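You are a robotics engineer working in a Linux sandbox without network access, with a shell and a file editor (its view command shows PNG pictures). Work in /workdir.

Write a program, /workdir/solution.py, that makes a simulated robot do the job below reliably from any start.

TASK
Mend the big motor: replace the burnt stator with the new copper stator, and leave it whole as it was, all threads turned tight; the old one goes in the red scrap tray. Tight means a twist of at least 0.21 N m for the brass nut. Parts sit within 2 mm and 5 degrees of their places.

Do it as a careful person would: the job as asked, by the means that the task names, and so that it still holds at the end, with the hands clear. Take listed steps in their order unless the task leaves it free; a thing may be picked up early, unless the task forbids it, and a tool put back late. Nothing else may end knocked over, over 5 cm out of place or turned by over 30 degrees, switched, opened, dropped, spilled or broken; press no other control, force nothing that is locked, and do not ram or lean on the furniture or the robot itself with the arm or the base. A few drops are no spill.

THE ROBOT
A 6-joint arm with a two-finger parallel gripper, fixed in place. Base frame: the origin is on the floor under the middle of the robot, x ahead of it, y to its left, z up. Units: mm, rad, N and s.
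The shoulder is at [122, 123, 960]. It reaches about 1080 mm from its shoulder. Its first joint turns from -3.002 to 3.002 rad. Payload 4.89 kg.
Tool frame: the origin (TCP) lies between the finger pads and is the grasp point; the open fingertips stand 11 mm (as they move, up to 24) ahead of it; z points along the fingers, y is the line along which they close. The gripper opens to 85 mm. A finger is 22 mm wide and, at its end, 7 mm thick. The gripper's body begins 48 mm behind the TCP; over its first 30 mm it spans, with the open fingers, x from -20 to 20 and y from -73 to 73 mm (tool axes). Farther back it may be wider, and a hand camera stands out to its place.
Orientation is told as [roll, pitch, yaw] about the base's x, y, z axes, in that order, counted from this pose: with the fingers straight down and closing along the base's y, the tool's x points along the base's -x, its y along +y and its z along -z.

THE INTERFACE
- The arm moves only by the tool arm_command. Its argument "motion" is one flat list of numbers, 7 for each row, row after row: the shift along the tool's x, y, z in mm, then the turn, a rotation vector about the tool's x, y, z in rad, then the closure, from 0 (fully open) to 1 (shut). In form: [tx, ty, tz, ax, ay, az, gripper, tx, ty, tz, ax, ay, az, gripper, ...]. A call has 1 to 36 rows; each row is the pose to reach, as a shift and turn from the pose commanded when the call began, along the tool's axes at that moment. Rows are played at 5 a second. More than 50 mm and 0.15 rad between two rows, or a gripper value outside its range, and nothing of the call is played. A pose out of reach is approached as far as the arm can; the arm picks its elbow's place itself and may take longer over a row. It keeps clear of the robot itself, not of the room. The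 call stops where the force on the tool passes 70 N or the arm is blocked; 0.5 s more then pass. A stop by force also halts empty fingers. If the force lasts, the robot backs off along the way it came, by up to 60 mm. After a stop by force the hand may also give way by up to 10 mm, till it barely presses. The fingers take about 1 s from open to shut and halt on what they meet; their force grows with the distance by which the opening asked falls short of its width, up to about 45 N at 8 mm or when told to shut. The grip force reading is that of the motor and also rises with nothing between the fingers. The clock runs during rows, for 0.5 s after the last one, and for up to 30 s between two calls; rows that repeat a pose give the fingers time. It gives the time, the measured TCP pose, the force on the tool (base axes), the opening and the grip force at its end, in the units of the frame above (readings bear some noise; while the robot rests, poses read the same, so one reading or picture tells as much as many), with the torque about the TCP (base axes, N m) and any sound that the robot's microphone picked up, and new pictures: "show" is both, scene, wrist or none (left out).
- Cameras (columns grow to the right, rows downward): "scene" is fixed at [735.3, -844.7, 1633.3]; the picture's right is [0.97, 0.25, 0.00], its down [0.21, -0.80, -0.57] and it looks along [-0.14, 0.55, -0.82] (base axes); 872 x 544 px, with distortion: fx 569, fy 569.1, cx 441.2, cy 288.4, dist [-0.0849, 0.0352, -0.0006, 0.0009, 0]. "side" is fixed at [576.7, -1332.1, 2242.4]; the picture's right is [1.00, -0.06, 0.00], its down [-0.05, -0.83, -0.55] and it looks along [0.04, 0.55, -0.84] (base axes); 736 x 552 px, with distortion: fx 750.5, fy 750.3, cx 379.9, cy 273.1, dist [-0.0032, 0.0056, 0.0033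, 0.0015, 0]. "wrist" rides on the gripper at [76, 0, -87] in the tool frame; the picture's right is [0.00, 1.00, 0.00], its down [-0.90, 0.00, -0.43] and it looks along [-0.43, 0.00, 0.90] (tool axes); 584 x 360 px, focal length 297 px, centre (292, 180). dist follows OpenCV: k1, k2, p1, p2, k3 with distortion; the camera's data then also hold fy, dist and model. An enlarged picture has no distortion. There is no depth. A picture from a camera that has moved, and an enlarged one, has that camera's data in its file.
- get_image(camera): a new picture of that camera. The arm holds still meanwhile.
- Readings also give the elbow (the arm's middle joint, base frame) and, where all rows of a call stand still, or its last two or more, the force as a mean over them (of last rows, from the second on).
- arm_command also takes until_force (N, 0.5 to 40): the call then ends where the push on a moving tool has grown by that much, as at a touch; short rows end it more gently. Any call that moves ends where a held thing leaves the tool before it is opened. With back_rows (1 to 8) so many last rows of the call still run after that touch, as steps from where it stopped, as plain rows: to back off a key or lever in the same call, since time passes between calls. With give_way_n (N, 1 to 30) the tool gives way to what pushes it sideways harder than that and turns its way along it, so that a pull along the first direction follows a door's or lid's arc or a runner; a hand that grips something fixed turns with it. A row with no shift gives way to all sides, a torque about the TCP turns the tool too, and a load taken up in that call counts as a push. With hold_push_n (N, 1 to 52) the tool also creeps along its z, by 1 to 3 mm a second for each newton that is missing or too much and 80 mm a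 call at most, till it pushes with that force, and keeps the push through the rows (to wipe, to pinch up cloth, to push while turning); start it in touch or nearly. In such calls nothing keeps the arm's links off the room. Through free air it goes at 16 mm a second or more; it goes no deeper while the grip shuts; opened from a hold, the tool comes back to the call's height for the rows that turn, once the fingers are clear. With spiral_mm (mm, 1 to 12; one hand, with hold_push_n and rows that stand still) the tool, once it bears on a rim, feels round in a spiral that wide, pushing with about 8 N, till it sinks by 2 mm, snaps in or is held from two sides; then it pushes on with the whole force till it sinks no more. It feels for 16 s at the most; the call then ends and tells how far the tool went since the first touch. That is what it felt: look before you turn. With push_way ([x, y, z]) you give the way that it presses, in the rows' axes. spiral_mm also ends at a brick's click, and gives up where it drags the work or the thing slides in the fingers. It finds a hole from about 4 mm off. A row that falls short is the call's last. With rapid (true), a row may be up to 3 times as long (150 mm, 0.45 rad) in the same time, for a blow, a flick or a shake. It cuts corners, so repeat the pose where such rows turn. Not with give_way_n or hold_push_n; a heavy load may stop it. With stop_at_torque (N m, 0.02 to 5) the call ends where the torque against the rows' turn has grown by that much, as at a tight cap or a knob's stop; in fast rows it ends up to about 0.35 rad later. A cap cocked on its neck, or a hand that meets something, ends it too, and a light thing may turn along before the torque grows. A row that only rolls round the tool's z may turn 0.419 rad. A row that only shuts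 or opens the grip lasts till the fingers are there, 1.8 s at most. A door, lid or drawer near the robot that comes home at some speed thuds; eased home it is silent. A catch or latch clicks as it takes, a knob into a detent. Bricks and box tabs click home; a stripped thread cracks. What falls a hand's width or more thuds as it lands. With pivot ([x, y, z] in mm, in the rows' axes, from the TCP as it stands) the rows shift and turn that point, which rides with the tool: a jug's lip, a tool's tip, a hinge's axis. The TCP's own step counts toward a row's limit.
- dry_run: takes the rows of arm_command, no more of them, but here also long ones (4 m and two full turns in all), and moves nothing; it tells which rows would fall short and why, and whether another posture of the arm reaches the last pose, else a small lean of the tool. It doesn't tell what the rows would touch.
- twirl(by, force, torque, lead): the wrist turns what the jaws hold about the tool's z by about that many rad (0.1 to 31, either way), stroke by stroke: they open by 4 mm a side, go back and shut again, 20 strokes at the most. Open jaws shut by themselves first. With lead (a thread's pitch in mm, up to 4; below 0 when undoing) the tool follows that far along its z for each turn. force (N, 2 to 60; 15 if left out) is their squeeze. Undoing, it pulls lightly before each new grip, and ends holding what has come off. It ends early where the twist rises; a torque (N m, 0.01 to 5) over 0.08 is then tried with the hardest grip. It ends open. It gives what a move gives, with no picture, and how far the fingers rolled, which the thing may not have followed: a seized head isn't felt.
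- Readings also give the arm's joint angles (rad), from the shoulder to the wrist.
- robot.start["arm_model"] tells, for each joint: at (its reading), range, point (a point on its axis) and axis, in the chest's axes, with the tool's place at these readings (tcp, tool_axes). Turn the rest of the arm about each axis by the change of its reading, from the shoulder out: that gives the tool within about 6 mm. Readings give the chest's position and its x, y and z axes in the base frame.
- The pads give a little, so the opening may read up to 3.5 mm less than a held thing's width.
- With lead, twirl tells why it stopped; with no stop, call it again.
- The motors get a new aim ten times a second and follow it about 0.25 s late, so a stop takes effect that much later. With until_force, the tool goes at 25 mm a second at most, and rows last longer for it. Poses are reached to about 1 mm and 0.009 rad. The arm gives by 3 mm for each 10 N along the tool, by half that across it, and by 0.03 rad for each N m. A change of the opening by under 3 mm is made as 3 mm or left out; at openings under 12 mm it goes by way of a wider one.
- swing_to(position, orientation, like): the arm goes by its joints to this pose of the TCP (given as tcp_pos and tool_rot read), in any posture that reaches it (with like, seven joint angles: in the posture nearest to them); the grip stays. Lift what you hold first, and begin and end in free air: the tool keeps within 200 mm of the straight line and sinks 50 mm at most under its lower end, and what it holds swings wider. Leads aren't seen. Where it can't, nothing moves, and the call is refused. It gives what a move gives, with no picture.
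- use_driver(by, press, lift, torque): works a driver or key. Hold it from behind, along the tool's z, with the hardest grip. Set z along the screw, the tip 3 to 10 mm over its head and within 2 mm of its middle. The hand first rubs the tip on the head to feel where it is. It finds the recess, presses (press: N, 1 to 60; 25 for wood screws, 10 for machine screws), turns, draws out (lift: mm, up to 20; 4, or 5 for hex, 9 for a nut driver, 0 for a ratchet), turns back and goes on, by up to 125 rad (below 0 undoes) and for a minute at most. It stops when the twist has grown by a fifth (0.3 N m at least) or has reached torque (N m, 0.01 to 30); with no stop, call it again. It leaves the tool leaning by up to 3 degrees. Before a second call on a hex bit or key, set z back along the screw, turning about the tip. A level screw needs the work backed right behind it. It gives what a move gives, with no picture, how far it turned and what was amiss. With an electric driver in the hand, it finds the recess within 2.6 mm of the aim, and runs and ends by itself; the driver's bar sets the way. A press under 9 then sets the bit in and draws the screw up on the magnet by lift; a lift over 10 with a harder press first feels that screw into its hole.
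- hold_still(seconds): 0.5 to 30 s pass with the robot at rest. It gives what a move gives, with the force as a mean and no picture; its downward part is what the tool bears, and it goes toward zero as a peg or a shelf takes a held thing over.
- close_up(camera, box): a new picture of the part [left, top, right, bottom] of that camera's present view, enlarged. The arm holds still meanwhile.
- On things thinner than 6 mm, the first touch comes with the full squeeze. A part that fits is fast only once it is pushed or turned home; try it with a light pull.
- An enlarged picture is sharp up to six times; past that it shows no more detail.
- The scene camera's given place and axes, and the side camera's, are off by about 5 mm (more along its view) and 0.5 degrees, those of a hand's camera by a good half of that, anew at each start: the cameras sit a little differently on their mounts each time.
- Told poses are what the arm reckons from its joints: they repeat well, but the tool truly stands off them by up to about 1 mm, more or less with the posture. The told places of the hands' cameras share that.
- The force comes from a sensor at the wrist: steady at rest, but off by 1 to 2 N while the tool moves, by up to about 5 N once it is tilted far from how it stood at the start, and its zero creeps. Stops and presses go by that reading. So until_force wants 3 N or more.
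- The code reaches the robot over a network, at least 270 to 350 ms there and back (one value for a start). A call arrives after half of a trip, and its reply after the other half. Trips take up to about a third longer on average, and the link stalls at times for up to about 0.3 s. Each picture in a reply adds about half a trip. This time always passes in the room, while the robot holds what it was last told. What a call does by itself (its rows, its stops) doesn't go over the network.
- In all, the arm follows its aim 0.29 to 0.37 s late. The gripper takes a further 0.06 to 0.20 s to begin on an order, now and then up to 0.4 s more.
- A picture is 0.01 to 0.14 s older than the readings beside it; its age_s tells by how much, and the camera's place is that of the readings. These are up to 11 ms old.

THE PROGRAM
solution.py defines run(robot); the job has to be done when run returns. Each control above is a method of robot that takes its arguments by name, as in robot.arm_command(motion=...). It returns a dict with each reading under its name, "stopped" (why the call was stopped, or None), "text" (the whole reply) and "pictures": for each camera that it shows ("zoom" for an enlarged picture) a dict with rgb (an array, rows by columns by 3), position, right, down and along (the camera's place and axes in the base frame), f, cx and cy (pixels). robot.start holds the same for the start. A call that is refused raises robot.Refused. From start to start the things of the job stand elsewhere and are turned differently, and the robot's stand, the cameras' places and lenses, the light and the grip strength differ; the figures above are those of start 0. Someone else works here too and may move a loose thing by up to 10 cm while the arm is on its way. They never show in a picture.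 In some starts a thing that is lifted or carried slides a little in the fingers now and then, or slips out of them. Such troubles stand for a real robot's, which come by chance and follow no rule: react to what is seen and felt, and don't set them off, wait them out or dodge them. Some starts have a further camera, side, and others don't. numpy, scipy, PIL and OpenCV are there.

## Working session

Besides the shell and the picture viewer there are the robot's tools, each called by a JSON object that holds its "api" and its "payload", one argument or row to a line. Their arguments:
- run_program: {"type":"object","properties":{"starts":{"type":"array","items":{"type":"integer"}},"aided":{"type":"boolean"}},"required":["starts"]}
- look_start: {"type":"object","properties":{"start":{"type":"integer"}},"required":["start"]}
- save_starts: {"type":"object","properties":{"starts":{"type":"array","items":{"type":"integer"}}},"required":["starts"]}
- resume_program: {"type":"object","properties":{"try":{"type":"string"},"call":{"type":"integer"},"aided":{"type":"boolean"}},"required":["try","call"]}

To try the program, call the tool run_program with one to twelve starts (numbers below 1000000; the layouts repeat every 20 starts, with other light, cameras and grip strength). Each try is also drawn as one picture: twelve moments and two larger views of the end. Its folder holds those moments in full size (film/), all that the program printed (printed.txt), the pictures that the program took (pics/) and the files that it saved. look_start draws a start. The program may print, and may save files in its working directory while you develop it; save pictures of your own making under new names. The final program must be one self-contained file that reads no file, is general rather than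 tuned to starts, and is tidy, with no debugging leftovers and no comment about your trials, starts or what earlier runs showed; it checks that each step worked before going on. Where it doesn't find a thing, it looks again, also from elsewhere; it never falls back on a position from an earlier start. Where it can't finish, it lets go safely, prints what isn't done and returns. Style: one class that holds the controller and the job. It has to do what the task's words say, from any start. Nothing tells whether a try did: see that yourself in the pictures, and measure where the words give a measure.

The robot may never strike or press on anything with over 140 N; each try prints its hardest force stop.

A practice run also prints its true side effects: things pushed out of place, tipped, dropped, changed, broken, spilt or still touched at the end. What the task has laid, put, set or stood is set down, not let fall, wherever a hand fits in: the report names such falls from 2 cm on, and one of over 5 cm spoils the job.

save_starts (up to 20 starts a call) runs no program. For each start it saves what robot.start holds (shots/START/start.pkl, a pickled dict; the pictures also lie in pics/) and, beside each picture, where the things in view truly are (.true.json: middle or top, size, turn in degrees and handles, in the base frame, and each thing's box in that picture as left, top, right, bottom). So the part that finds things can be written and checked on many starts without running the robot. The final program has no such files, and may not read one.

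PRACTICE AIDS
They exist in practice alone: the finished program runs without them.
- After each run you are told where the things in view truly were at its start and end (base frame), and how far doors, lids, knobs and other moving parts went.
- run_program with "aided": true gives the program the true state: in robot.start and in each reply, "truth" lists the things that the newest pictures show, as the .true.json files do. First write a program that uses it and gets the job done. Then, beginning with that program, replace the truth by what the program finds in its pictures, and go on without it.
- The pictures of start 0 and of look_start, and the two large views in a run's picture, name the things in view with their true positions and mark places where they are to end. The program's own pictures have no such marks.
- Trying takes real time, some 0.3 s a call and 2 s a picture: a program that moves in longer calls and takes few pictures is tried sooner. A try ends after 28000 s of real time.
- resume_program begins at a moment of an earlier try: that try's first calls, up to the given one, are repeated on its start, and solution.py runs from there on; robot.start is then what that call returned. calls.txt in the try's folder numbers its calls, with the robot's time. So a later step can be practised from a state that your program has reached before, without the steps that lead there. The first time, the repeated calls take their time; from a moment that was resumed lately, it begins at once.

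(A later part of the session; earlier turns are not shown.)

{"api": "run_program", "payload": {
  "starts": [23,24,25,28,29,30,31,32,33,34],
  "aided": true
}}

```text
start 23: the program ran to its end; ended at 303 s after 172 calls; force stops 0; side effects: none; picture: runs/021_start23/film.png
truly, at the start (base frame, mm): copper stator middle [619.0, -471.0, 751.0], turned -126.0 degrees; large motor bell middle [643.0, -332.0, 795.0], turned -45.0 degrees; brass nut middle [643.0, -332.0, 818.0], turned -45.0 degrees; burnt stator middle [643.0, -332.0, 790.0], turned -45.0 degrees; red scrap tray top [530.0, -205.0, 744.0], turned -45.0 degrees; red scrap tray middle [530.0, -205.0, 752.0], turned -45.0 degrees; leaflet middle [758.0, -185.0, 873.0], turned -46.0 degrees
truly, at the end (base frame, mm): copper stator middle [619.0, -471.0, 751.0], turned -126.0 degrees; large motor bell middle [573.0, -423.0, 765.0], turned -49.0 degrees; brass nut middle [516.0, -352.0, 747.0], turned 3.0 degrees; burnt stator middle [644.0, -332.0, 790.0], turned -45.0 degrees; red scrap tray top [530.0, -205.0, 744.0], turned -45.0 degrees; red scrap tray middle [530.0, -205.0, 752.0], turned -45.0 degrees; leaflet middle [758.0, -185.0, 873.0], turned -46.0 degrees; red banana plug middle [851.0, -575.0, 746.0], turned -45.0 degrees; red test lead middle [816.0, -654.0, 743.0]
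DROP bell r 24 [  13. -114.   25.] tilt 90
NOT FOUND

start 24: the program ran to its end; ended at 480 s after 284 calls; force stops 0; side effects: none; picture: runs/021_start24/film.png
truly, at the start (base frame, mm): copper stator middle [494.0, -495.0, 751.0], turned 38.0 degrees; large motor bell middle [608.0, -368.0, 795.0], turned -45.0 degrees; brass nut middle [608.0, -368.0, 818.0], turned -45.0 degrees; burnt stator middle [608.0, -368.0, 790.0], turned -45.0 degrees; red scrap tray top [495.0, -240.0, 744.0], turned -45.0 degrees; red scrap tray middle [495.0, -240.0, 752.0], turned -45.0 degrees; leaflet middle [762.0, -222.0, 873.0], turned -40.0 degrees
truly, at the end (base frame, mm): copper stator middle [608.0, -367.0, 790.0], turned 26.0 degrees; large motor bell middle [561.0, -481.0, 756.0], turned -10.0 degrees; brass nut middle [445.0, -366.0, 747.0], turned 52.0 degrees; burnt stator middle [494.0, -240.0, 755.0], turned -45.0 degrees; red scrap tray top [495.0, -240.0, 744.0], turned -45.0 degrees; red scrap tray middle [495.0, -240.0, 752.0], turned -45.0 degrees; leaflet middle [762.0, -222.0, 873.0], turned -40.0 degrees; red banana plug middle [815.0, -610.0, 746.0], turned -45.0 degrees; red test lead middle [781.0, -689.0, 743.0]
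Setback: the nut slipped out of the fingers.
DROP copper stator r 18 [-14. -66.  11.] tilt 0
DROP bell r 33 [  44. -115.   16.] tilt 180
NOT FOUND

start 25: the program ran to its end; ended at 334 s after 200 calls; force stops 0; side effects: none; picture: runs/021_start25/film.png
truly, at the start (base frame, mm): copper stator middle [613.0, -427.0, 751.0], turned -105.0 degrees; large motor bell middle [679.0, -297.0, 795.0], turned -45.0 degrees; brass nut middle [679.0, -297.0, 818.0], turned -45.0 degrees; burnt stator middle [679.0, -297.0, 790.0], turned -45.0 degrees; red scrap tray top [566.0, -170.0, 744.0], turned -45.0 degrees; red scrap tray middle [566.0, -170.0, 752.0], turned -45.0 degrees
truly, at the end (base frame, mm): copper stator middle [613.0, -427.0, 751.0], turned -105.0 degrees; large motor bell middle [502.0, -332.0, 756.0], turned -138.0 degrees; brass nut middle [558.0, -299.0, 747.0], turned -98.0 degrees; burnt stator middle [679.0, -297.0, 790.0], turned -45.0 degrees; red scrap tray top [566.0, -170.0, 744.0], turned -45.0 degrees; red scrap tray middle [566.0, -170.0, 752.0], turned -45.0 degrees; leaflet middle [829.0, -148.0, 873.0], turned -49.0 degrees; red banana plug middle [886.0, -540.0, 746.0], turned -45.0 degrees; red test lead middle [852.0, -618.0, 743.0]
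DROP nut r 57 [ -27. -134.    7.] tilt 180
DROP bell r 50 [-102. -149.   16.] tilt 180
NOT FOUND

start 28: the program ran to its end; ended at 264 s after 139 calls; force stops 0; side effects: repair nut on the floor; picture: runs/021_start28/film.png
truly, at the start (base frame, mm): copper stator middle [721.0, -547.0, 751.0], turned 60.0 degrees; large motor bell middle [643.0, -474.0, 795.0], turned -45.0 degrees; brass nut middle [643.0, -474.0, 818.0], turned -45.0 degrees; burnt stator middle [643.0, -474.0, 790.0], turned -45.0 degrees; red scrap tray top [530.0, -346.0, 744.0], turned -45.0 degrees; red scrap tray middle [530.0, -346.0, 752.0], turned -45.0 degrees
truly, at the end (base frame, mm): copper stator middle [721.0, -547.0, 751.0], turned 60.0 degrees; large motor bell middle [643.0, -474.0, 795.0], turned -45.0 degrees; brass nut middle [-701.0, -1327.0, 7.0], turned -164.0 degrees; burnt stator middle [643.0, -474.0, 790.0], turned -45.0 degrees; red scrap tray top [530.0, -346.0, 744.0], turned -45.0 degrees; red scrap tray middle [530.0, -346.0, 752.0], turned -45.0 degrees; leaflet middle [814.0, -339.0, 873.0], turned -49.0 degrees; red banana plug middle [851.0, -716.0, 746.0], turned -45.0 degrees; red test lead middle [816.0, -795.0, 743.0]
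DROP nut r 18 [ -371. -1549.  -733.] tilt 0
NOT FOUND

start 29: the program ran to its end; ended at 326 s after 195 calls; force stops 0; side effects: none; picture: runs/021_start29/film.png
truly, at the start (base frame, mm): copper stator middle [672.0, -552.0, 751.0], turned 124.0 degrees; large motor bell middle [608.0, -438.0, 795.0], turned -45.0 degrees; brass nut middle [608.0, -438.0, 818.0], turned -45.0 degrees; burnt stator middle [608.0, -438.0, 790.0], turned -45.0 degrees; red scrap tray top [495.0, -311.0, 744.0], turned -45.0 degrees; red scrap tray middle [495.0, -311.0, 752.0], turned -45.0 degrees
truly, at the end (base frame, mm): copper stator middle [672.0, -552.0, 751.0], turned 124.0 degrees; large motor bell middle [536.0, -527.0, 756.0], turned -43.0 degrees; brass nut middle [480.0, -449.0, 747.0], turned 15.0 degrees; burnt stator middle [562.0, -387.0, 756.0], turned 130.0 degrees; red scrap tray top [495.0, -311.0, 744.0], turned -45.0 degrees; red scrap tray middle [495.0, -311.0, 752.0], turned -45.0 degrees; red banana plug middle [815.0, -681.0, 746.0], turned -45.0 degrees; leaflet middle [804.0, -324.0, 873.0], turned -46.0 degrees; red test lead middle [781.0, -760.0, 743.0]
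DROP burnt stator r 28 [-69.   5.  16.] tilt 164
NOT FOUND

start 30: the program ran to its end; ended at 349 s after 195 calls; force stops 0; side effects: none; picture: runs/021_start30/film.png
truly, at the start (base frame, mm): copper stator middle [736.0, -475.0, 751.0], turned 109.0 degrees; large motor bell middle [643.0, -403.0, 795.0], turned -45.0 degrees; brass nut middle [643.0, -403.0, 818.0], turned -45.0 degrees; burnt stator middle [643.0, -403.0, 790.0], turned -45.0 degrees; red scrap tray top [530.0, -276.0, 744.0], turned -45.0 degrees; red scrap tray middle [530.0, -276.0, 752.0], turned -45.0 degrees
truly, at the end (base frame, mm): copper stator middle [672.0, -584.0, 751.0], turned 51.0 degrees; large motor bell middle [550.0, -497.0, 756.0], turned -44.0 degrees; brass nut middle [511.0, -416.0, 747.0], turned 10.0 degrees; burnt stator middle [530.0, -277.0, 755.0], turned -48.0 degrees; red scrap tray top [530.0, -276.0, 744.0], turned -45.0 degrees; red scrap tray middle [530.0, -276.0, 752.0], turned -45.0 degrees; leaflet middle [803.0, -262.0, 873.0], turned -44.0 degrees; red banana plug middle [851.0, -646.0, 746.0], turned -45.0 degrees; red test lead middle [816.0, -724.0, 743.0]
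DROP copper stator r 36 [ 146. -111.   11.] tilt 180
NOT FOUND

start 31: the program ran to its end; ended at 640 s after 377 calls; force stops 0; side effects: scrap tray was pushed out of place; picture: runs/021_start31/film.png
truly, at the start (base frame, mm): copper stator middle [663.0, -557.0, 751.0], turned 136.0 degrees; large motor bell middle [643.0, -403.0, 795.0], turned -45.0 degrees; brass nut middle [643.0, -403.0, 818.0], turned -45.0 degrees; burnt stator middle [643.0, -403.0, 790.0], turned -45.0 degrees; red scrap tray top [530.0, -276.0, 744.0], turned -45.0 degrees; door lever middle [573.0, 165.0, 1021.0], turned to -0.0 degrees (shut 0.0, open 40.0); door middle [369.0, 369.0, 999.0], turned to -0.0 degrees (shut 0.0, open 100.0)
truly, at the end (base frame, mm): copper stator middle [644.0, -403.0, 790.0], turned -173.0 degrees; large motor bell middle [563.0, -362.0, 765.0], turned -115.0 degrees; brass nut middle [483.0, -409.0, 747.0], turned -30.0 degrees; burnt stator middle [485.0, -223.0, 755.0], turned -18.0 degrees; red scrap tray top [485.0, -223.0, 744.0], turned -42.0 degrees; red scrap tray middle [485.0, -223.0, 752.0], turned -42.0 degrees; leaflet middle [793.0, -255.0, 873.0], turned -47.0 degrees; red banana plug middle [851.0, -646.0, 746.0], turned -45.0 degrees; red test lead middle [816.0, -724.0, 743.0]
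truly, parts that move: door lever turns from 0 (shut) to 40 (open) degrees: -0 at the start, -0 to -0 on the way, -0 at the end; door turns from 0 (shut) to 100 (open) degrees: -0 at the start, -0 to -0 on the way, -0 at the end
DROP nut r 8 [-46. -62.   7.] tilt 180
DROP bell r 39 [ -77. -178.   16.] tilt 0
DROP burnt stator r 12 [-144.   25.   11.] tilt 0
DROP copper stator r 42 [204.  31.  11.] tilt 0
DROP copper stator r 29 [-210. -108.   11.] tilt 0
DROP bell r 21 [-87. -25.  25.] tilt 90
NOT FOUND

start 32: the program ran to its end; ended at 782 s after 475 calls; force stops 0; side effects: none; picture: runs/021_start32/film.png
truly, at the start (base frame, mm): copper stator middle [502.0, -552.0, 751.0], turned -100.0 degrees; large motor bell middle [573.0, -403.0, 795.0], turned -45.0 degrees; brass nut middle [573.0, -403.0, 818.0], turned -45.0 degrees; burnt stator middle [573.0, -403.0, 790.0], turned -45.0 degrees; red scrap tray top [460.0, -276.0, 744.0], turned -45.0 degrees; door lever middle [503.0, 165.0, 1021.0], turned to -0.0 degrees (shut 0.0, open 40.0); red scrap tray middle [460.0, -276.0, 752.0], turned -45.0 degrees; leaflet middle [764.0, -303.0, 873.0], turned -44.0 degrees
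truly, at the end (base frame, mm): copper stator middle [502.0, -552.0, 751.0], turned -100.0 degrees; large motor bell middle [580.0, -411.0, 809.0], turned -41.0 degrees; brass nut middle [443.0, -413.0, 747.0], turned 14.0 degrees; burnt stator middle [572.0, -403.0, 790.0], turned -45.0 degrees; red scrap tray top [460.0, -276.0, 744.0], turned -45.0 degrees; leaflet middle [764.0, -303.0, 873.0], turned -44.0 degrees; red scrap tray middle [460.0, -276.0, 752.0], turned -45.0 degrees; red banana plug middle [780.0, -646.0, 746.0], turned -45.0 degrees; red test lead middle [745.0, -724.0, 743.0]; red banana plug middle [824.0, -689.0, 746.0], turned -45.0 degrees; black banana plug middle [861.0, -726.0, 746.0], turned -45.0 degrees
truly, parts that move: door lever turns from 0 (shut) to 40 (open) degrees: -0 at the start, -0 to -0 on the way, -0 at the end
DROP bell r 9 [11. -1. 69.] tilt 35
Setback: the bell does not stay in sight.
Setback: the bell does not stay in sight.
Setback: the bell does not stay in sight.
Setback: the bell does not stay in sight.
Stopped: too many setbacks. Not done: take the bell off; scrap the burnt stator; fit the copper stator; fit the bell; fit and tighten the nut; draw the hand clear.

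start 33: the program ran to its end; ended at 251 s after 138 calls; force stops 0; side effects: repair nut on the floor; picture: runs/021_start33/film.png
truly, at the start (base frame, mm): copper stator middle [849.0, -565.0, 751.0], turned -2.0 degrees; large motor bell middle [750.0, -438.0, 795.0], turned -45.0 degrees; brass nut middle [750.0, -438.0, 818.0], turned -45.0 degrees; red scrap tray top [636.0, -311.0, 744.0], turned -45.0 degrees; red scrap tray middle [636.0, -311.0, 752.0], turned -45.0 degrees; door lever middle [679.0, 130.0, 1021.0], turned to -0.0 degrees (shut 0.0, open 40.0)
truly, at the end (base frame, mm): copper stator middle [849.0, -565.0, 751.0], turned -2.0 degrees; large motor bell middle [750.0, -438.0, 795.0], turned -43.0 degrees; brass nut middle [-2366.0, -2355.0, 15.0], turned 111.0 degrees; burnt stator middle [750.0, -438.0, 790.0], turned -45.0 degrees; red scrap tray top [636.0, -311.0, 744.0], turned -45.0 degrees; red scrap tray middle [636.0, -311.0, 752.0], turned -45.0 degrees; leaflet middle [899.0, -276.0, 873.0], turned -44.0 degrees; red banana plug middle [957.0, -681.0, 746.0], turned -45.0 degrees; red test lead middle [922.0, -760.0, 743.0]
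truly, parts that move: door lever turns from 0 (shut) to 40 (open) degrees: -0 at the start, -0 to -0 on the way, -0 at the end
DROP nut r 56 [ -966. -3528.  -724.] tilt 90
NOT FOUND

start 34: the program ran to its end; ended at 762 s after 512 calls; force stops 0; side effects: none; picture: runs/021_start34/film.png
truly, at the start (base frame, mm): copper stator middle [626.0, -590.0, 751.0], turned 29.0 degrees; large motor bell middle [679.0, -438.0, 795.0], turned -45.0 degrees; brass nut middle [679.0, -438.0, 818.0], turned -45.0 degrees; burnt stator middle [679.0, -438.0, 790.0], turned -45.0 degrees; red scrap tray top [566.0, -311.0, 744.0], turned -45.0 degrees; door lever middle [609.0, 130.0, 1021.0], turned to -0.0 degrees (shut 0.0, open 40.0); door middle [404.0, 334.0, 999.0], turned to 0.0 degrees (shut 0.0, open 100.0)
truly, at the end (base frame, mm): copper stator middle [587.0, -591.0, 751.0], turned -119.0 degrees; large motor bell middle [480.0, -409.0, 756.0], turned -44.0 degrees; brass nut middle [583.0, -512.0, 747.0], turned -3.0 degrees; red scrap tray top [566.0, -311.0, 744.0], turned -45.0 degrees; red scrap tray middle [566.0, -311.0, 752.0], turned -45.0 degrees; red banana plug middle [886.0, -681.0, 746.0], turned -45.0 degrees; red test lead middle [852.0, -760.0, 743.0]; leaflet middle [830.0, -291.0, 873.0], turned -49.0 degrees; red banana plug middle [930.0, -725.0, 746.0], turned -45.0 degrees; black banana plug middle [967.0, -762.0, 746.0], turned -45.0 degrees; black test lead middle [931.0, -840.0, 743.0]
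truly, parts that move: door lever turns from 0 (shut) to 40 (open) degrees: -0 at the start, -0 to -0 on the way, -0 at the end; door turns from 0 (shut) to 100 (open) degrees: 0 at the start, 0 to 0 on the way, 0 at the end
Setback: the nut does not line up.
Setback: the nut slipped out of the fingers.
Setback: the nut slipped out of the fingers.
DROP copper stator r 48 [  17. -177.   11.] tilt 180
Setback: the copper stator does not stay in sight.
Setback: the copper stator does not stay in sight.
Setback: the copper stator does not stay in sight.
Setback: the copper stator does not stay in sight.
Stopped: too many setbacks. Not done: fit the copper stator; fit the bell; fit and tighten the nut; draw the hand clear.
```

```bash
cd /workdir && cat dev/build.sh && cat dev/top.py
```

```text
#!/bin/bash
cd /workdir
if [ "$1" = final ]; then cat dev/top.py dev/ctl.py > solution.py; else cat dev/top.py dev/ctl.py dev/trace.py > solution.py; fi
python3 -m py_compile solution.py && wc -l solution.py
"""Mend the big motor: swap its burnt stator for the copper one.

The nut and the bell come off and are parked on the bench, the burnt stator goes into the
scrap tray, and the motor is built up again round the copper stator. Every part is a ring,
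so each is measured by fitting circles to its top face: on the bench, in the fingers and on
the shaft. Units are mm, rad, N and N m, in the robot's base frame.
"""
from itertools import product
from types import SimpleNamespace

import cv2
import numpy as np
from scipy.optimize import least_squares
from scipy.signal import fftconvolve
from scipy.spatial.transform import Rotation

UP = np.array([0.0, 0.0, 1.0])
FINGERS_DOWN = np.diag([-1.0, 1.0, -1.0])

TRIES = 5
TRAVEL = 130.0  # height of the TCP above the bench between places
HOVER = 45.0  # from a grasp up to the pose that looks at the part
STROKE = 2.85  # the wrist rolls from -STROKE to STROKE
TWISTS = (0.3, 0.45, 0.45)  # each well over the 0.21 N m that counts as tight
LEANS = (0.0, -0.2, 0.2, -0.35, 0.35, -0.5, 0.5, -0.65)

# Poses about the motor: to the right, toward the card, up, and the hand's turn.
LOOKOUTS = ((70, -120, 260, 0), (20, 0, 230, 0), (-110, -110, 260, 0), (60, -70, 230, -1.4),
            (0, -170, 230, 0.5))
CALIBRATION = ((0, 0, 70, 0), (35, 0, 45, 0), (-35, 0, 45, 0), (0, 35, 45, 0), (0, 0, 15, 0.9),
               (0, 0, 15, 0), (0, 0, 15, -1.6), (0, 0, 15, -3.1))

# Colours as ranges of hue (degrees), saturation and brightness (1 is the bench's grey).
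BRASS = ((32, 52), (0.5, 1), (0.4, 9))
COPPER = ((16, 32), (0.45, 1), (0.6, 9))
RUST = ((10, 26), (0.4, 1), (0.25, 9))
RED = ((-10, 10), (0.5, 1), (0.3, 9))
DARK = ((-180, 180), (0, 1), (0, 0.45))

# The motor and its place. Heights are above the bench.
USUAL_BENCH = 740.0
SHAFT_TOP = 85.5
THREAD_START = 93.0  # top of the nut before its thread takes
PITCH = 1.25
MOTOR_COLOURS = ((BRASS, 85, 6, 12), (DARK, 55, 12, 24), (RUST, 30, 26, 34), (DARK, 6, 42, 50))
MOTOR_SOLIDS = ((6, 55, 0), (30, 34, 0), (39, 0, 25), (SHAFT_TOP, 0, 6))  # top, half side, radius
TRAY_FLOOR, TRAY_RIM, TRAY_HALF = 4.0, 25.0, 58.0
CARD_LEAN = 0.45

# A ring is its radius and the span of it that shows: 1 faces the camera, -1 faces away.
ALL_ROUND = (-1, 1)
NUT_RINGS = ((4.33, ALL_ROUND), (13.95, (0.3, 1)), (13.97, (-1, -0.92)))
BELL_RINGS = ((4.33, ALL_ROUND), (8.1, ALL_ROUND), (22.97, (-1, -0.85)))
STATOR_RINGS = ((6.23, ALL_ROUND), (9.57, ALL_ROUND))


def unit(vector):
    return np.asarray(vector, float) / np.linalg.norm(vector)


def turn(rotvec):
    return Rotation.from_rotvec(rotvec).as_matrix()


def wrap(angle):
    return (angle + np.pi) % (2 * np.pi) - np.pi


def at_height(point, z):
    return np.array([point[0], point[1], z])


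def apart(a, b):
    """The distance between two points as seen from above."""
    return np.hypot(a[0] - b[0], a[1] - b[1])


def tilt_of(axis):
    return np.arccos(min(axis[2], 1.0))


def aligning(start, end):
    """The least rotation that takes one unit vector to another."""
    axis = np.cross(start, end)
    sine = np.linalg.norm(axis)
    return turn(axis * np.arctan2(sine, start @ end) / max(sine, 1e-9))


def across(axis):
    """Two unit vectors square to the axis and to each other."""
    first = unit(np.cross([0, 1, 0] if abs(axis[1]) < 0.9 else [1, 0, 0], axis))
    return first, np.cross(axis, first)


def circle(axis, count):
    first, second = across(axis)
    angles = np.arange(count)[:, None] * 2 * np.pi / count
    return np.cos(angles) * first + np.sin(angles) * second


def square_grid(centre, axis, half, step):
    first, second = across(axis)
    steps = np.arange(-round(half / step), round(half / step) + 1) * step
    return centre + steps[None, :, None] * first + steps[:, None, None] * second


def make_view(picture):
    axes = np.column_stack([picture[name] for name in ("right", "down", "along")])
    return SimpleNamespace(
        rgb=picture["rgb"].astype(np.float32), origin=np.array(picture["position"], float),
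        axes=axes, focal=np.array([picture["f"], picture.get("fy", picture["f"])]),
        middle=np.array([picture["cx"], picture["cy"]]) - 0.5,
        dist=picture.get("dist", (0, 0)))


def project(view, points):
    local = (points - view.origin) @ view.axes
    flat = local[..., :2] / np.maximum(local[..., 2:], 1.0)
    spread = np.minimum((flat ** 2).sum(-1, keepdims=True), 1.5)
    return flat * (1 + view.dist[0] * spread + view.dist[1] * spread ** 2) * view.focal + view.middle


def slide(view, points, anchor, normal=UP):
    """Points moved along their lines of sight onto the plane through the anchor."""
    rays = points - view.origin
    return view.origin + rays * (((anchor - view.origin) @ normal) / (rays @ normal))[..., None]


def sample(view, image, points):
    """The image's values where the points show; zero outside the picture."""
    pixels = project(view, points).astype(np.float32)
    return cv2.remap(image, pixels[..., 0], pixels[..., 1], cv2.INTER_LINEAR)


def tinted(view, colour):
    """A mask of the pixels that have this colour, with the light's cast taken out."""
    image = cv2.GaussianBlur(view.rgb, (0, 0), 0.7)
    greys = image[image.min(2) >= 0.65 * image.max(2)]
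    greys = greys[greys.sum(1) >= np.percentile(greys.sum(1), 40)]
    hsv = cv2.cvtColor(image / np.maximum(np.median(greys, 0), 1), cv2.COLOR_RGB2HSV)
    hsv[..., 0] = (hsv[..., 0] + 180) % 360 - 180
    low, high = np.transpose(colour)
    return ((hsv >= low) & (hsv <= high)).all(2).astype(np.float32)


def edges(image):
    """Each pixel's edge as a complex number of size 0 to 1, at twice the edge's angle."""
    image = cv2.GaussianBlur(np.sqrt(image), (0, 0), 1.0)
    slope = cv2.Sobel(image, -1, 1, 0) + 1j * cv2.Sobel(image, -1, 0, 1)
    doubled = (slope ** 2).sum(-1)
    return doubled / (np.abs(doubled) + 6.0)


def band_share(mask, inner, outer, step):
    """For each cell, the share of the mask in a band round it."""
    radii = np.linalg.norm(square_grid(np.zeros(3), UP, outer, step), axis=2)
    band = (radii >= inner) & (radii <= outer)
    return np.maximum(fftconvolve(mask, band / band.sum(), mode="same"), 0)


def best_places(grid, score, least, spacing, count):
    places, score = [], score.copy()
    while len(places) < count and score.max() > least:
        places.append(grid[np.unravel_index(score.argmax(), score.shape)])
        score[np.linalg.norm(grid - places[-1], axis=2) < spacing] = 0
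    return places


def seek_rings(view, rings, centre, axis, reach, step=0.25):
    """Where in this plane the picture's edges best run along the first two rings."""
    radii = [radius for radius, _ in rings[:2]]
    rim = round((max(radii) + 1.5) / step)
    grid = square_grid(centre, axis, reach + rim * step, step)
    steps = np.arange(-rim, rim + 1) * step
    offsets = steps[None] + 1j * steps[:, None]
    bands = [np.exp(-0.5 * ((np.abs(offsets) - radius) / step) ** 2) for radius in radii]
    pattern = sum(band / band.sum() for band in bands) * np.exp(-2j * np.angle(offsets)) / len(bands)
    score = fftconvolve(edges(sample(view, view.rgb, grid)), pattern, mode="valid").real
    row, column = np.unravel_index(score.argmax(), score.shape)
    return score.max(), grid[row + rim, column + rim], axis


def ring_edges(view, image, rings, centre, axis, window):
    """The strongest edges near the rings: points, their rings' radii and how many were sought."""
    outward = circle(axis, 90)
    sight = view.origin - centre
    facing = outward @ unit(sight - axis * (sight @ axis))
    spans = [outward[(facing >= low) & (facing <= high)] for _, (low, high) in rings]
    radii = np.repeat([radius for radius, _ in rings], [len(span) for span in spans])
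    outward = np.concatenate(spans)
    offsets = np.linspace(-window, window, 21)
    lines = sample(view, image, centre + outward[:, None] * (radii[:, None] + offsets)[..., None])
    slope = np.linalg.norm(np.gradient(lines, offsets, axis=1), axis=2)
    peak = slope.argmax(1)
    found = np.flatnonzero((peak > 0) & (peak < 20) & (slope.max(1) > 12))
    before, top, after = (slope[found, peak[found] + shift] for shift in (-1, 0, 1))
    between = 0.5 * (before - after) / np.minimum(before - 2 * top + after, -1e-6)
    measured = radii[found] + offsets[peak[found]] + between * window / 10
    return centre + outward[found] * measured[:, None], radii[found], len(radii)


def fit_rings(view, rings, centre, axis, may_tilt):
    """Refine a top face's centre and axis; the quality is the share of its rings that is seen."""
    image = cv2.GaussianBlur(view.rgb, (0, 0), 0.8)
    for window, unknowns in ((0.9, 3), (0.6, 3), (0.5, 5), (0.35, 5), (0.35, 5)):
        points, radii, sought = ring_edges(view, image, rings, centre, axis, window)
        if len(points) < 20:
            return 0.0, centre, axis

        def pose(x):
            return centre + x[:3], (unit(axis + 0.05 * x[3:] @ across(axis)) if len(x) > 3 else axis)

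        def misfit(x):
            middle, normal = pose(x)
            return np.linalg.norm(slide(view, points, middle, normal) - middle, axis=1) - radii

        fit = least_squares(misfit, np.zeros(unknowns if may_tilt else 3), loss="cauchy",
                            f_scale=window / 5, max_nfev=20)
        centre, axis = pose(fit.x)
    return (np.abs(fit.fun) < 0.12).sum() / sought, centre, axis


def find_face(view, rings, centre, axis, reach, may_tilt=True):
    """The centre and axis of a top face near the guess, or None; tries ever wider."""
    leaning = [unit(axis + lean * side) for lean in (0.25, 0.55) for side in circle(axis, 8)]
    rounds = [([0], [axis]), (range(-6, 7), [axis])] + may_tilt * [((-4, -2, 0, 2, 4), leaning)]
    best = (0.0, centre, axis)
    for depths, normals in rounds:
        guesses = [seek_rings(view, rings, centre + 0.015 * depth * (centre - view.origin), normal, reach)
                   for depth, normal in product(depths, normals)]
        for _, middle, normal in sorted(guesses, key=lambda guess: -guess[0])[:4]:
            best = max(best, fit_rings(view, rings, middle, normal, may_tilt), key=lambda fit: fit[0])
            if best[0] > 0.8:
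                return best[1:]
        if best[0] > 0.62:
            return best[1:]
    return None


def motor_guesses(view, bench):
    """Where the nut's top may be: places with the motor's stack of colours."""
    grid = square_grid(at_height([0, 0], bench), UP, 1100, 3)
    score = 1.0
    for colour, height, inner, outer in MOTOR_COLOURS:
        mask = sample(view, tinted(view, colour), grid + height * UP)
        score = score * band_share(mask, inner, outer, 3)
    return best_places(grid + SHAFT_TOP * UP, score, 0.002, 40, 4)


def plate_angle(view, foot):
    """The direction of the motor's square edges, to within a quarter turn."""
    doubled = edges(sample(view, view.rgb, square_grid(foot + 15 * UP, UP, 80, 1.0)))
    return np.angle((doubled ** 2 * np.abs(doubled) ** 2).sum()) / 4


def card_side(views, foot, angle):
    """Of the plate's four sides, the one toward the card that is printed with rust-red motors."""
    grid = square_grid(foot, UP, 500, 3.0)
    printed = sum(sample(view, tinted(view, RUST), grid) for view in views)
    sides = [turn((angle + quarter * np.pi / 2) * UP)[:, 0] for quarter in range(4)]
    return max(sides, key=lambda side: printed[np.linalg.norm(grid - foot - 300 * side, axis=2) < 190].sum())


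def card_foot(view, foot, back):
    """The line where the pale card stands on the bench: a point on it and its inward normal."""
    grey = cv2.GaussianBlur(np.log(view.rgb.mean(2) + 5), (0, 0), 0.8)
    offsets, lines = np.arange(60.0, 220.0), []
    for angle in np.arange(-0.25, 0.26, 0.01):
        normal = turn(angle * UP) @ back
        points = (foot + offsets[:, None, None] * normal
                  + np.arange(-150, 200, 3)[None, :, None] * np.cross(normal, UP))
        values = sample(view, grey, points)
        rise = np.clip(values[4:] - values[:-4], -0.12, 0.12).mean(1)
        first = np.argmax(rise >= 0.8 * rise.max())
        lines.append((rise.max(), foot + offsets[first + 3] * normal, normal))
    return max(lines, key=lambda line: line[0])[1:]


def tray_middle(view, near):
    """The middle of the red tray's foot, or None. It shows red at its foot and at its rim."""
    grid = square_grid(near, UP, 330, 2.0)
    red, inside = tinted(view, RED), 1
    for height in (0, TRAY_RIM):
        mask = cv2.morphologyEx((sample(view, red, grid + height * UP) > 0.5).astype(np.uint8),
                                cv2.MORPH_OPEN, np.ones((5, 5)))
        outlines = cv2.findContours(mask, cv2.RETR_EXTERNAL, cv2.CHAIN_APPROX_SIMPLE)[0]
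        if not outlines:
            return None
        hull = cv2.convexHull(max(outlines, key=cv2.contourArea))
        inside = inside & cv2.fillConvexPoly(np.zeros_like(mask), hull, 1)
    if inside.sum() * 4 < TRAY_HALF ** 2:
        return None
    (column, row), _, _ = cv2.minAreaRect(cv2.findNonZero(inside))
    return grid[round(row), round(column)]


def bare_spots(view, foot):
    """Roomy places on the bare bench, those nearest to the motor and the robot first."""
    grid = square_grid(foot, UP, 330, 2.0)
    image = sample(view, view.rgb, grid)
    plain = ((np.abs(edges(image)) < 0.4) & (image.sum(2) > 0)).astype(np.uint8)
    _, regions, stats, _ = cv2.connectedComponentsWithStats(plain, connectivity=4)
    bench = regions == 1 + stats[1:, cv2.CC_STAT_AREA].argmax()
    room = 2.0 * cv2.distanceTransform(bench.astype(np.uint8), cv2.DIST_L2, 5)
    merit = (1000 + 2 * np.minimum(room, 55) - np.linalg.norm(grid - foot, axis=2)
             - 0.3 * np.linalg.norm(grid[..., :2], axis=2))
    return best_places(grid, merit * (room > 35), 0, 20, 60)


def part_guesses(view, part, foot):
    """Where the part's top may be: patches of its colour and size."""
    grid = square_grid(foot + part.height * UP, UP, 400, 2.0)
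    mask, radius = sample(view, tinted(view, part.colour), grid), part.width / 2
    score = band_share(mask, 0.4 * radius, 0.9 * radius, 2.0) - band_share(mask, 1.5 * radius, 2 * radius, 2.0)
    return best_places(grid, score, 0.15, part.width, 5)


def fingertip(opening):
    """How far the fingertips stand ahead of the TCP; the fingers swing on links."""
    return np.sqrt(57.5 ** 2 - (opening / 2 - 5.5) ** 2) - 33.0


def hand_outline(opening):
    """Points on the outside of the fingers, the gripper's body and the camera (tool frame)."""
    half, tip = opening / 2, fingertip(opening - 20)
    finger = ((half, tip), (half + 7, tip), (half + 13, tip - 20), (half + 22, tip - 40))
    body = ((0, -48), (36, -48), (73, -48), (73, -78))
    points = [(x, side * y, z) for x, side, (y, z) in product((-11, 0, 11), (-1, 1), finger)]
    points += [(x, side * y, z) for x, side, (y, z) in product((-20, 20), (-1, 1), body)]
    points += product((55, 70, 85, 100), (-24, -8, 8, 24), (-68, -110))
    return np.vstack([points] + [45 * circle(UP, 12) - back * UP for back in (80, 130, 180)])


def grip_on(part, lean):
    """The part's top centre and axis in the tool frame, for a hand that leans by this much."""
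    axis = np.array([np.sin(lean), 0.0, -np.cos(lean)])
    above_pads = part.depth - 6 * np.cos(lean) - 11 * abs(np.sin(lean))
    return (fingertip(part.width) - 6) * UP + above_pads * axis, axis


def make_part(name, width, height, depth, seat, rings, colour):
    """A part: depth is how far down its side it is gripped, seat its top's height on the motor."""
    return SimpleNamespace(name=name, width=width, height=height, depth=depth, seat=seat,
                           rings=rings, colour=colour, top=None, axis=UP)
```

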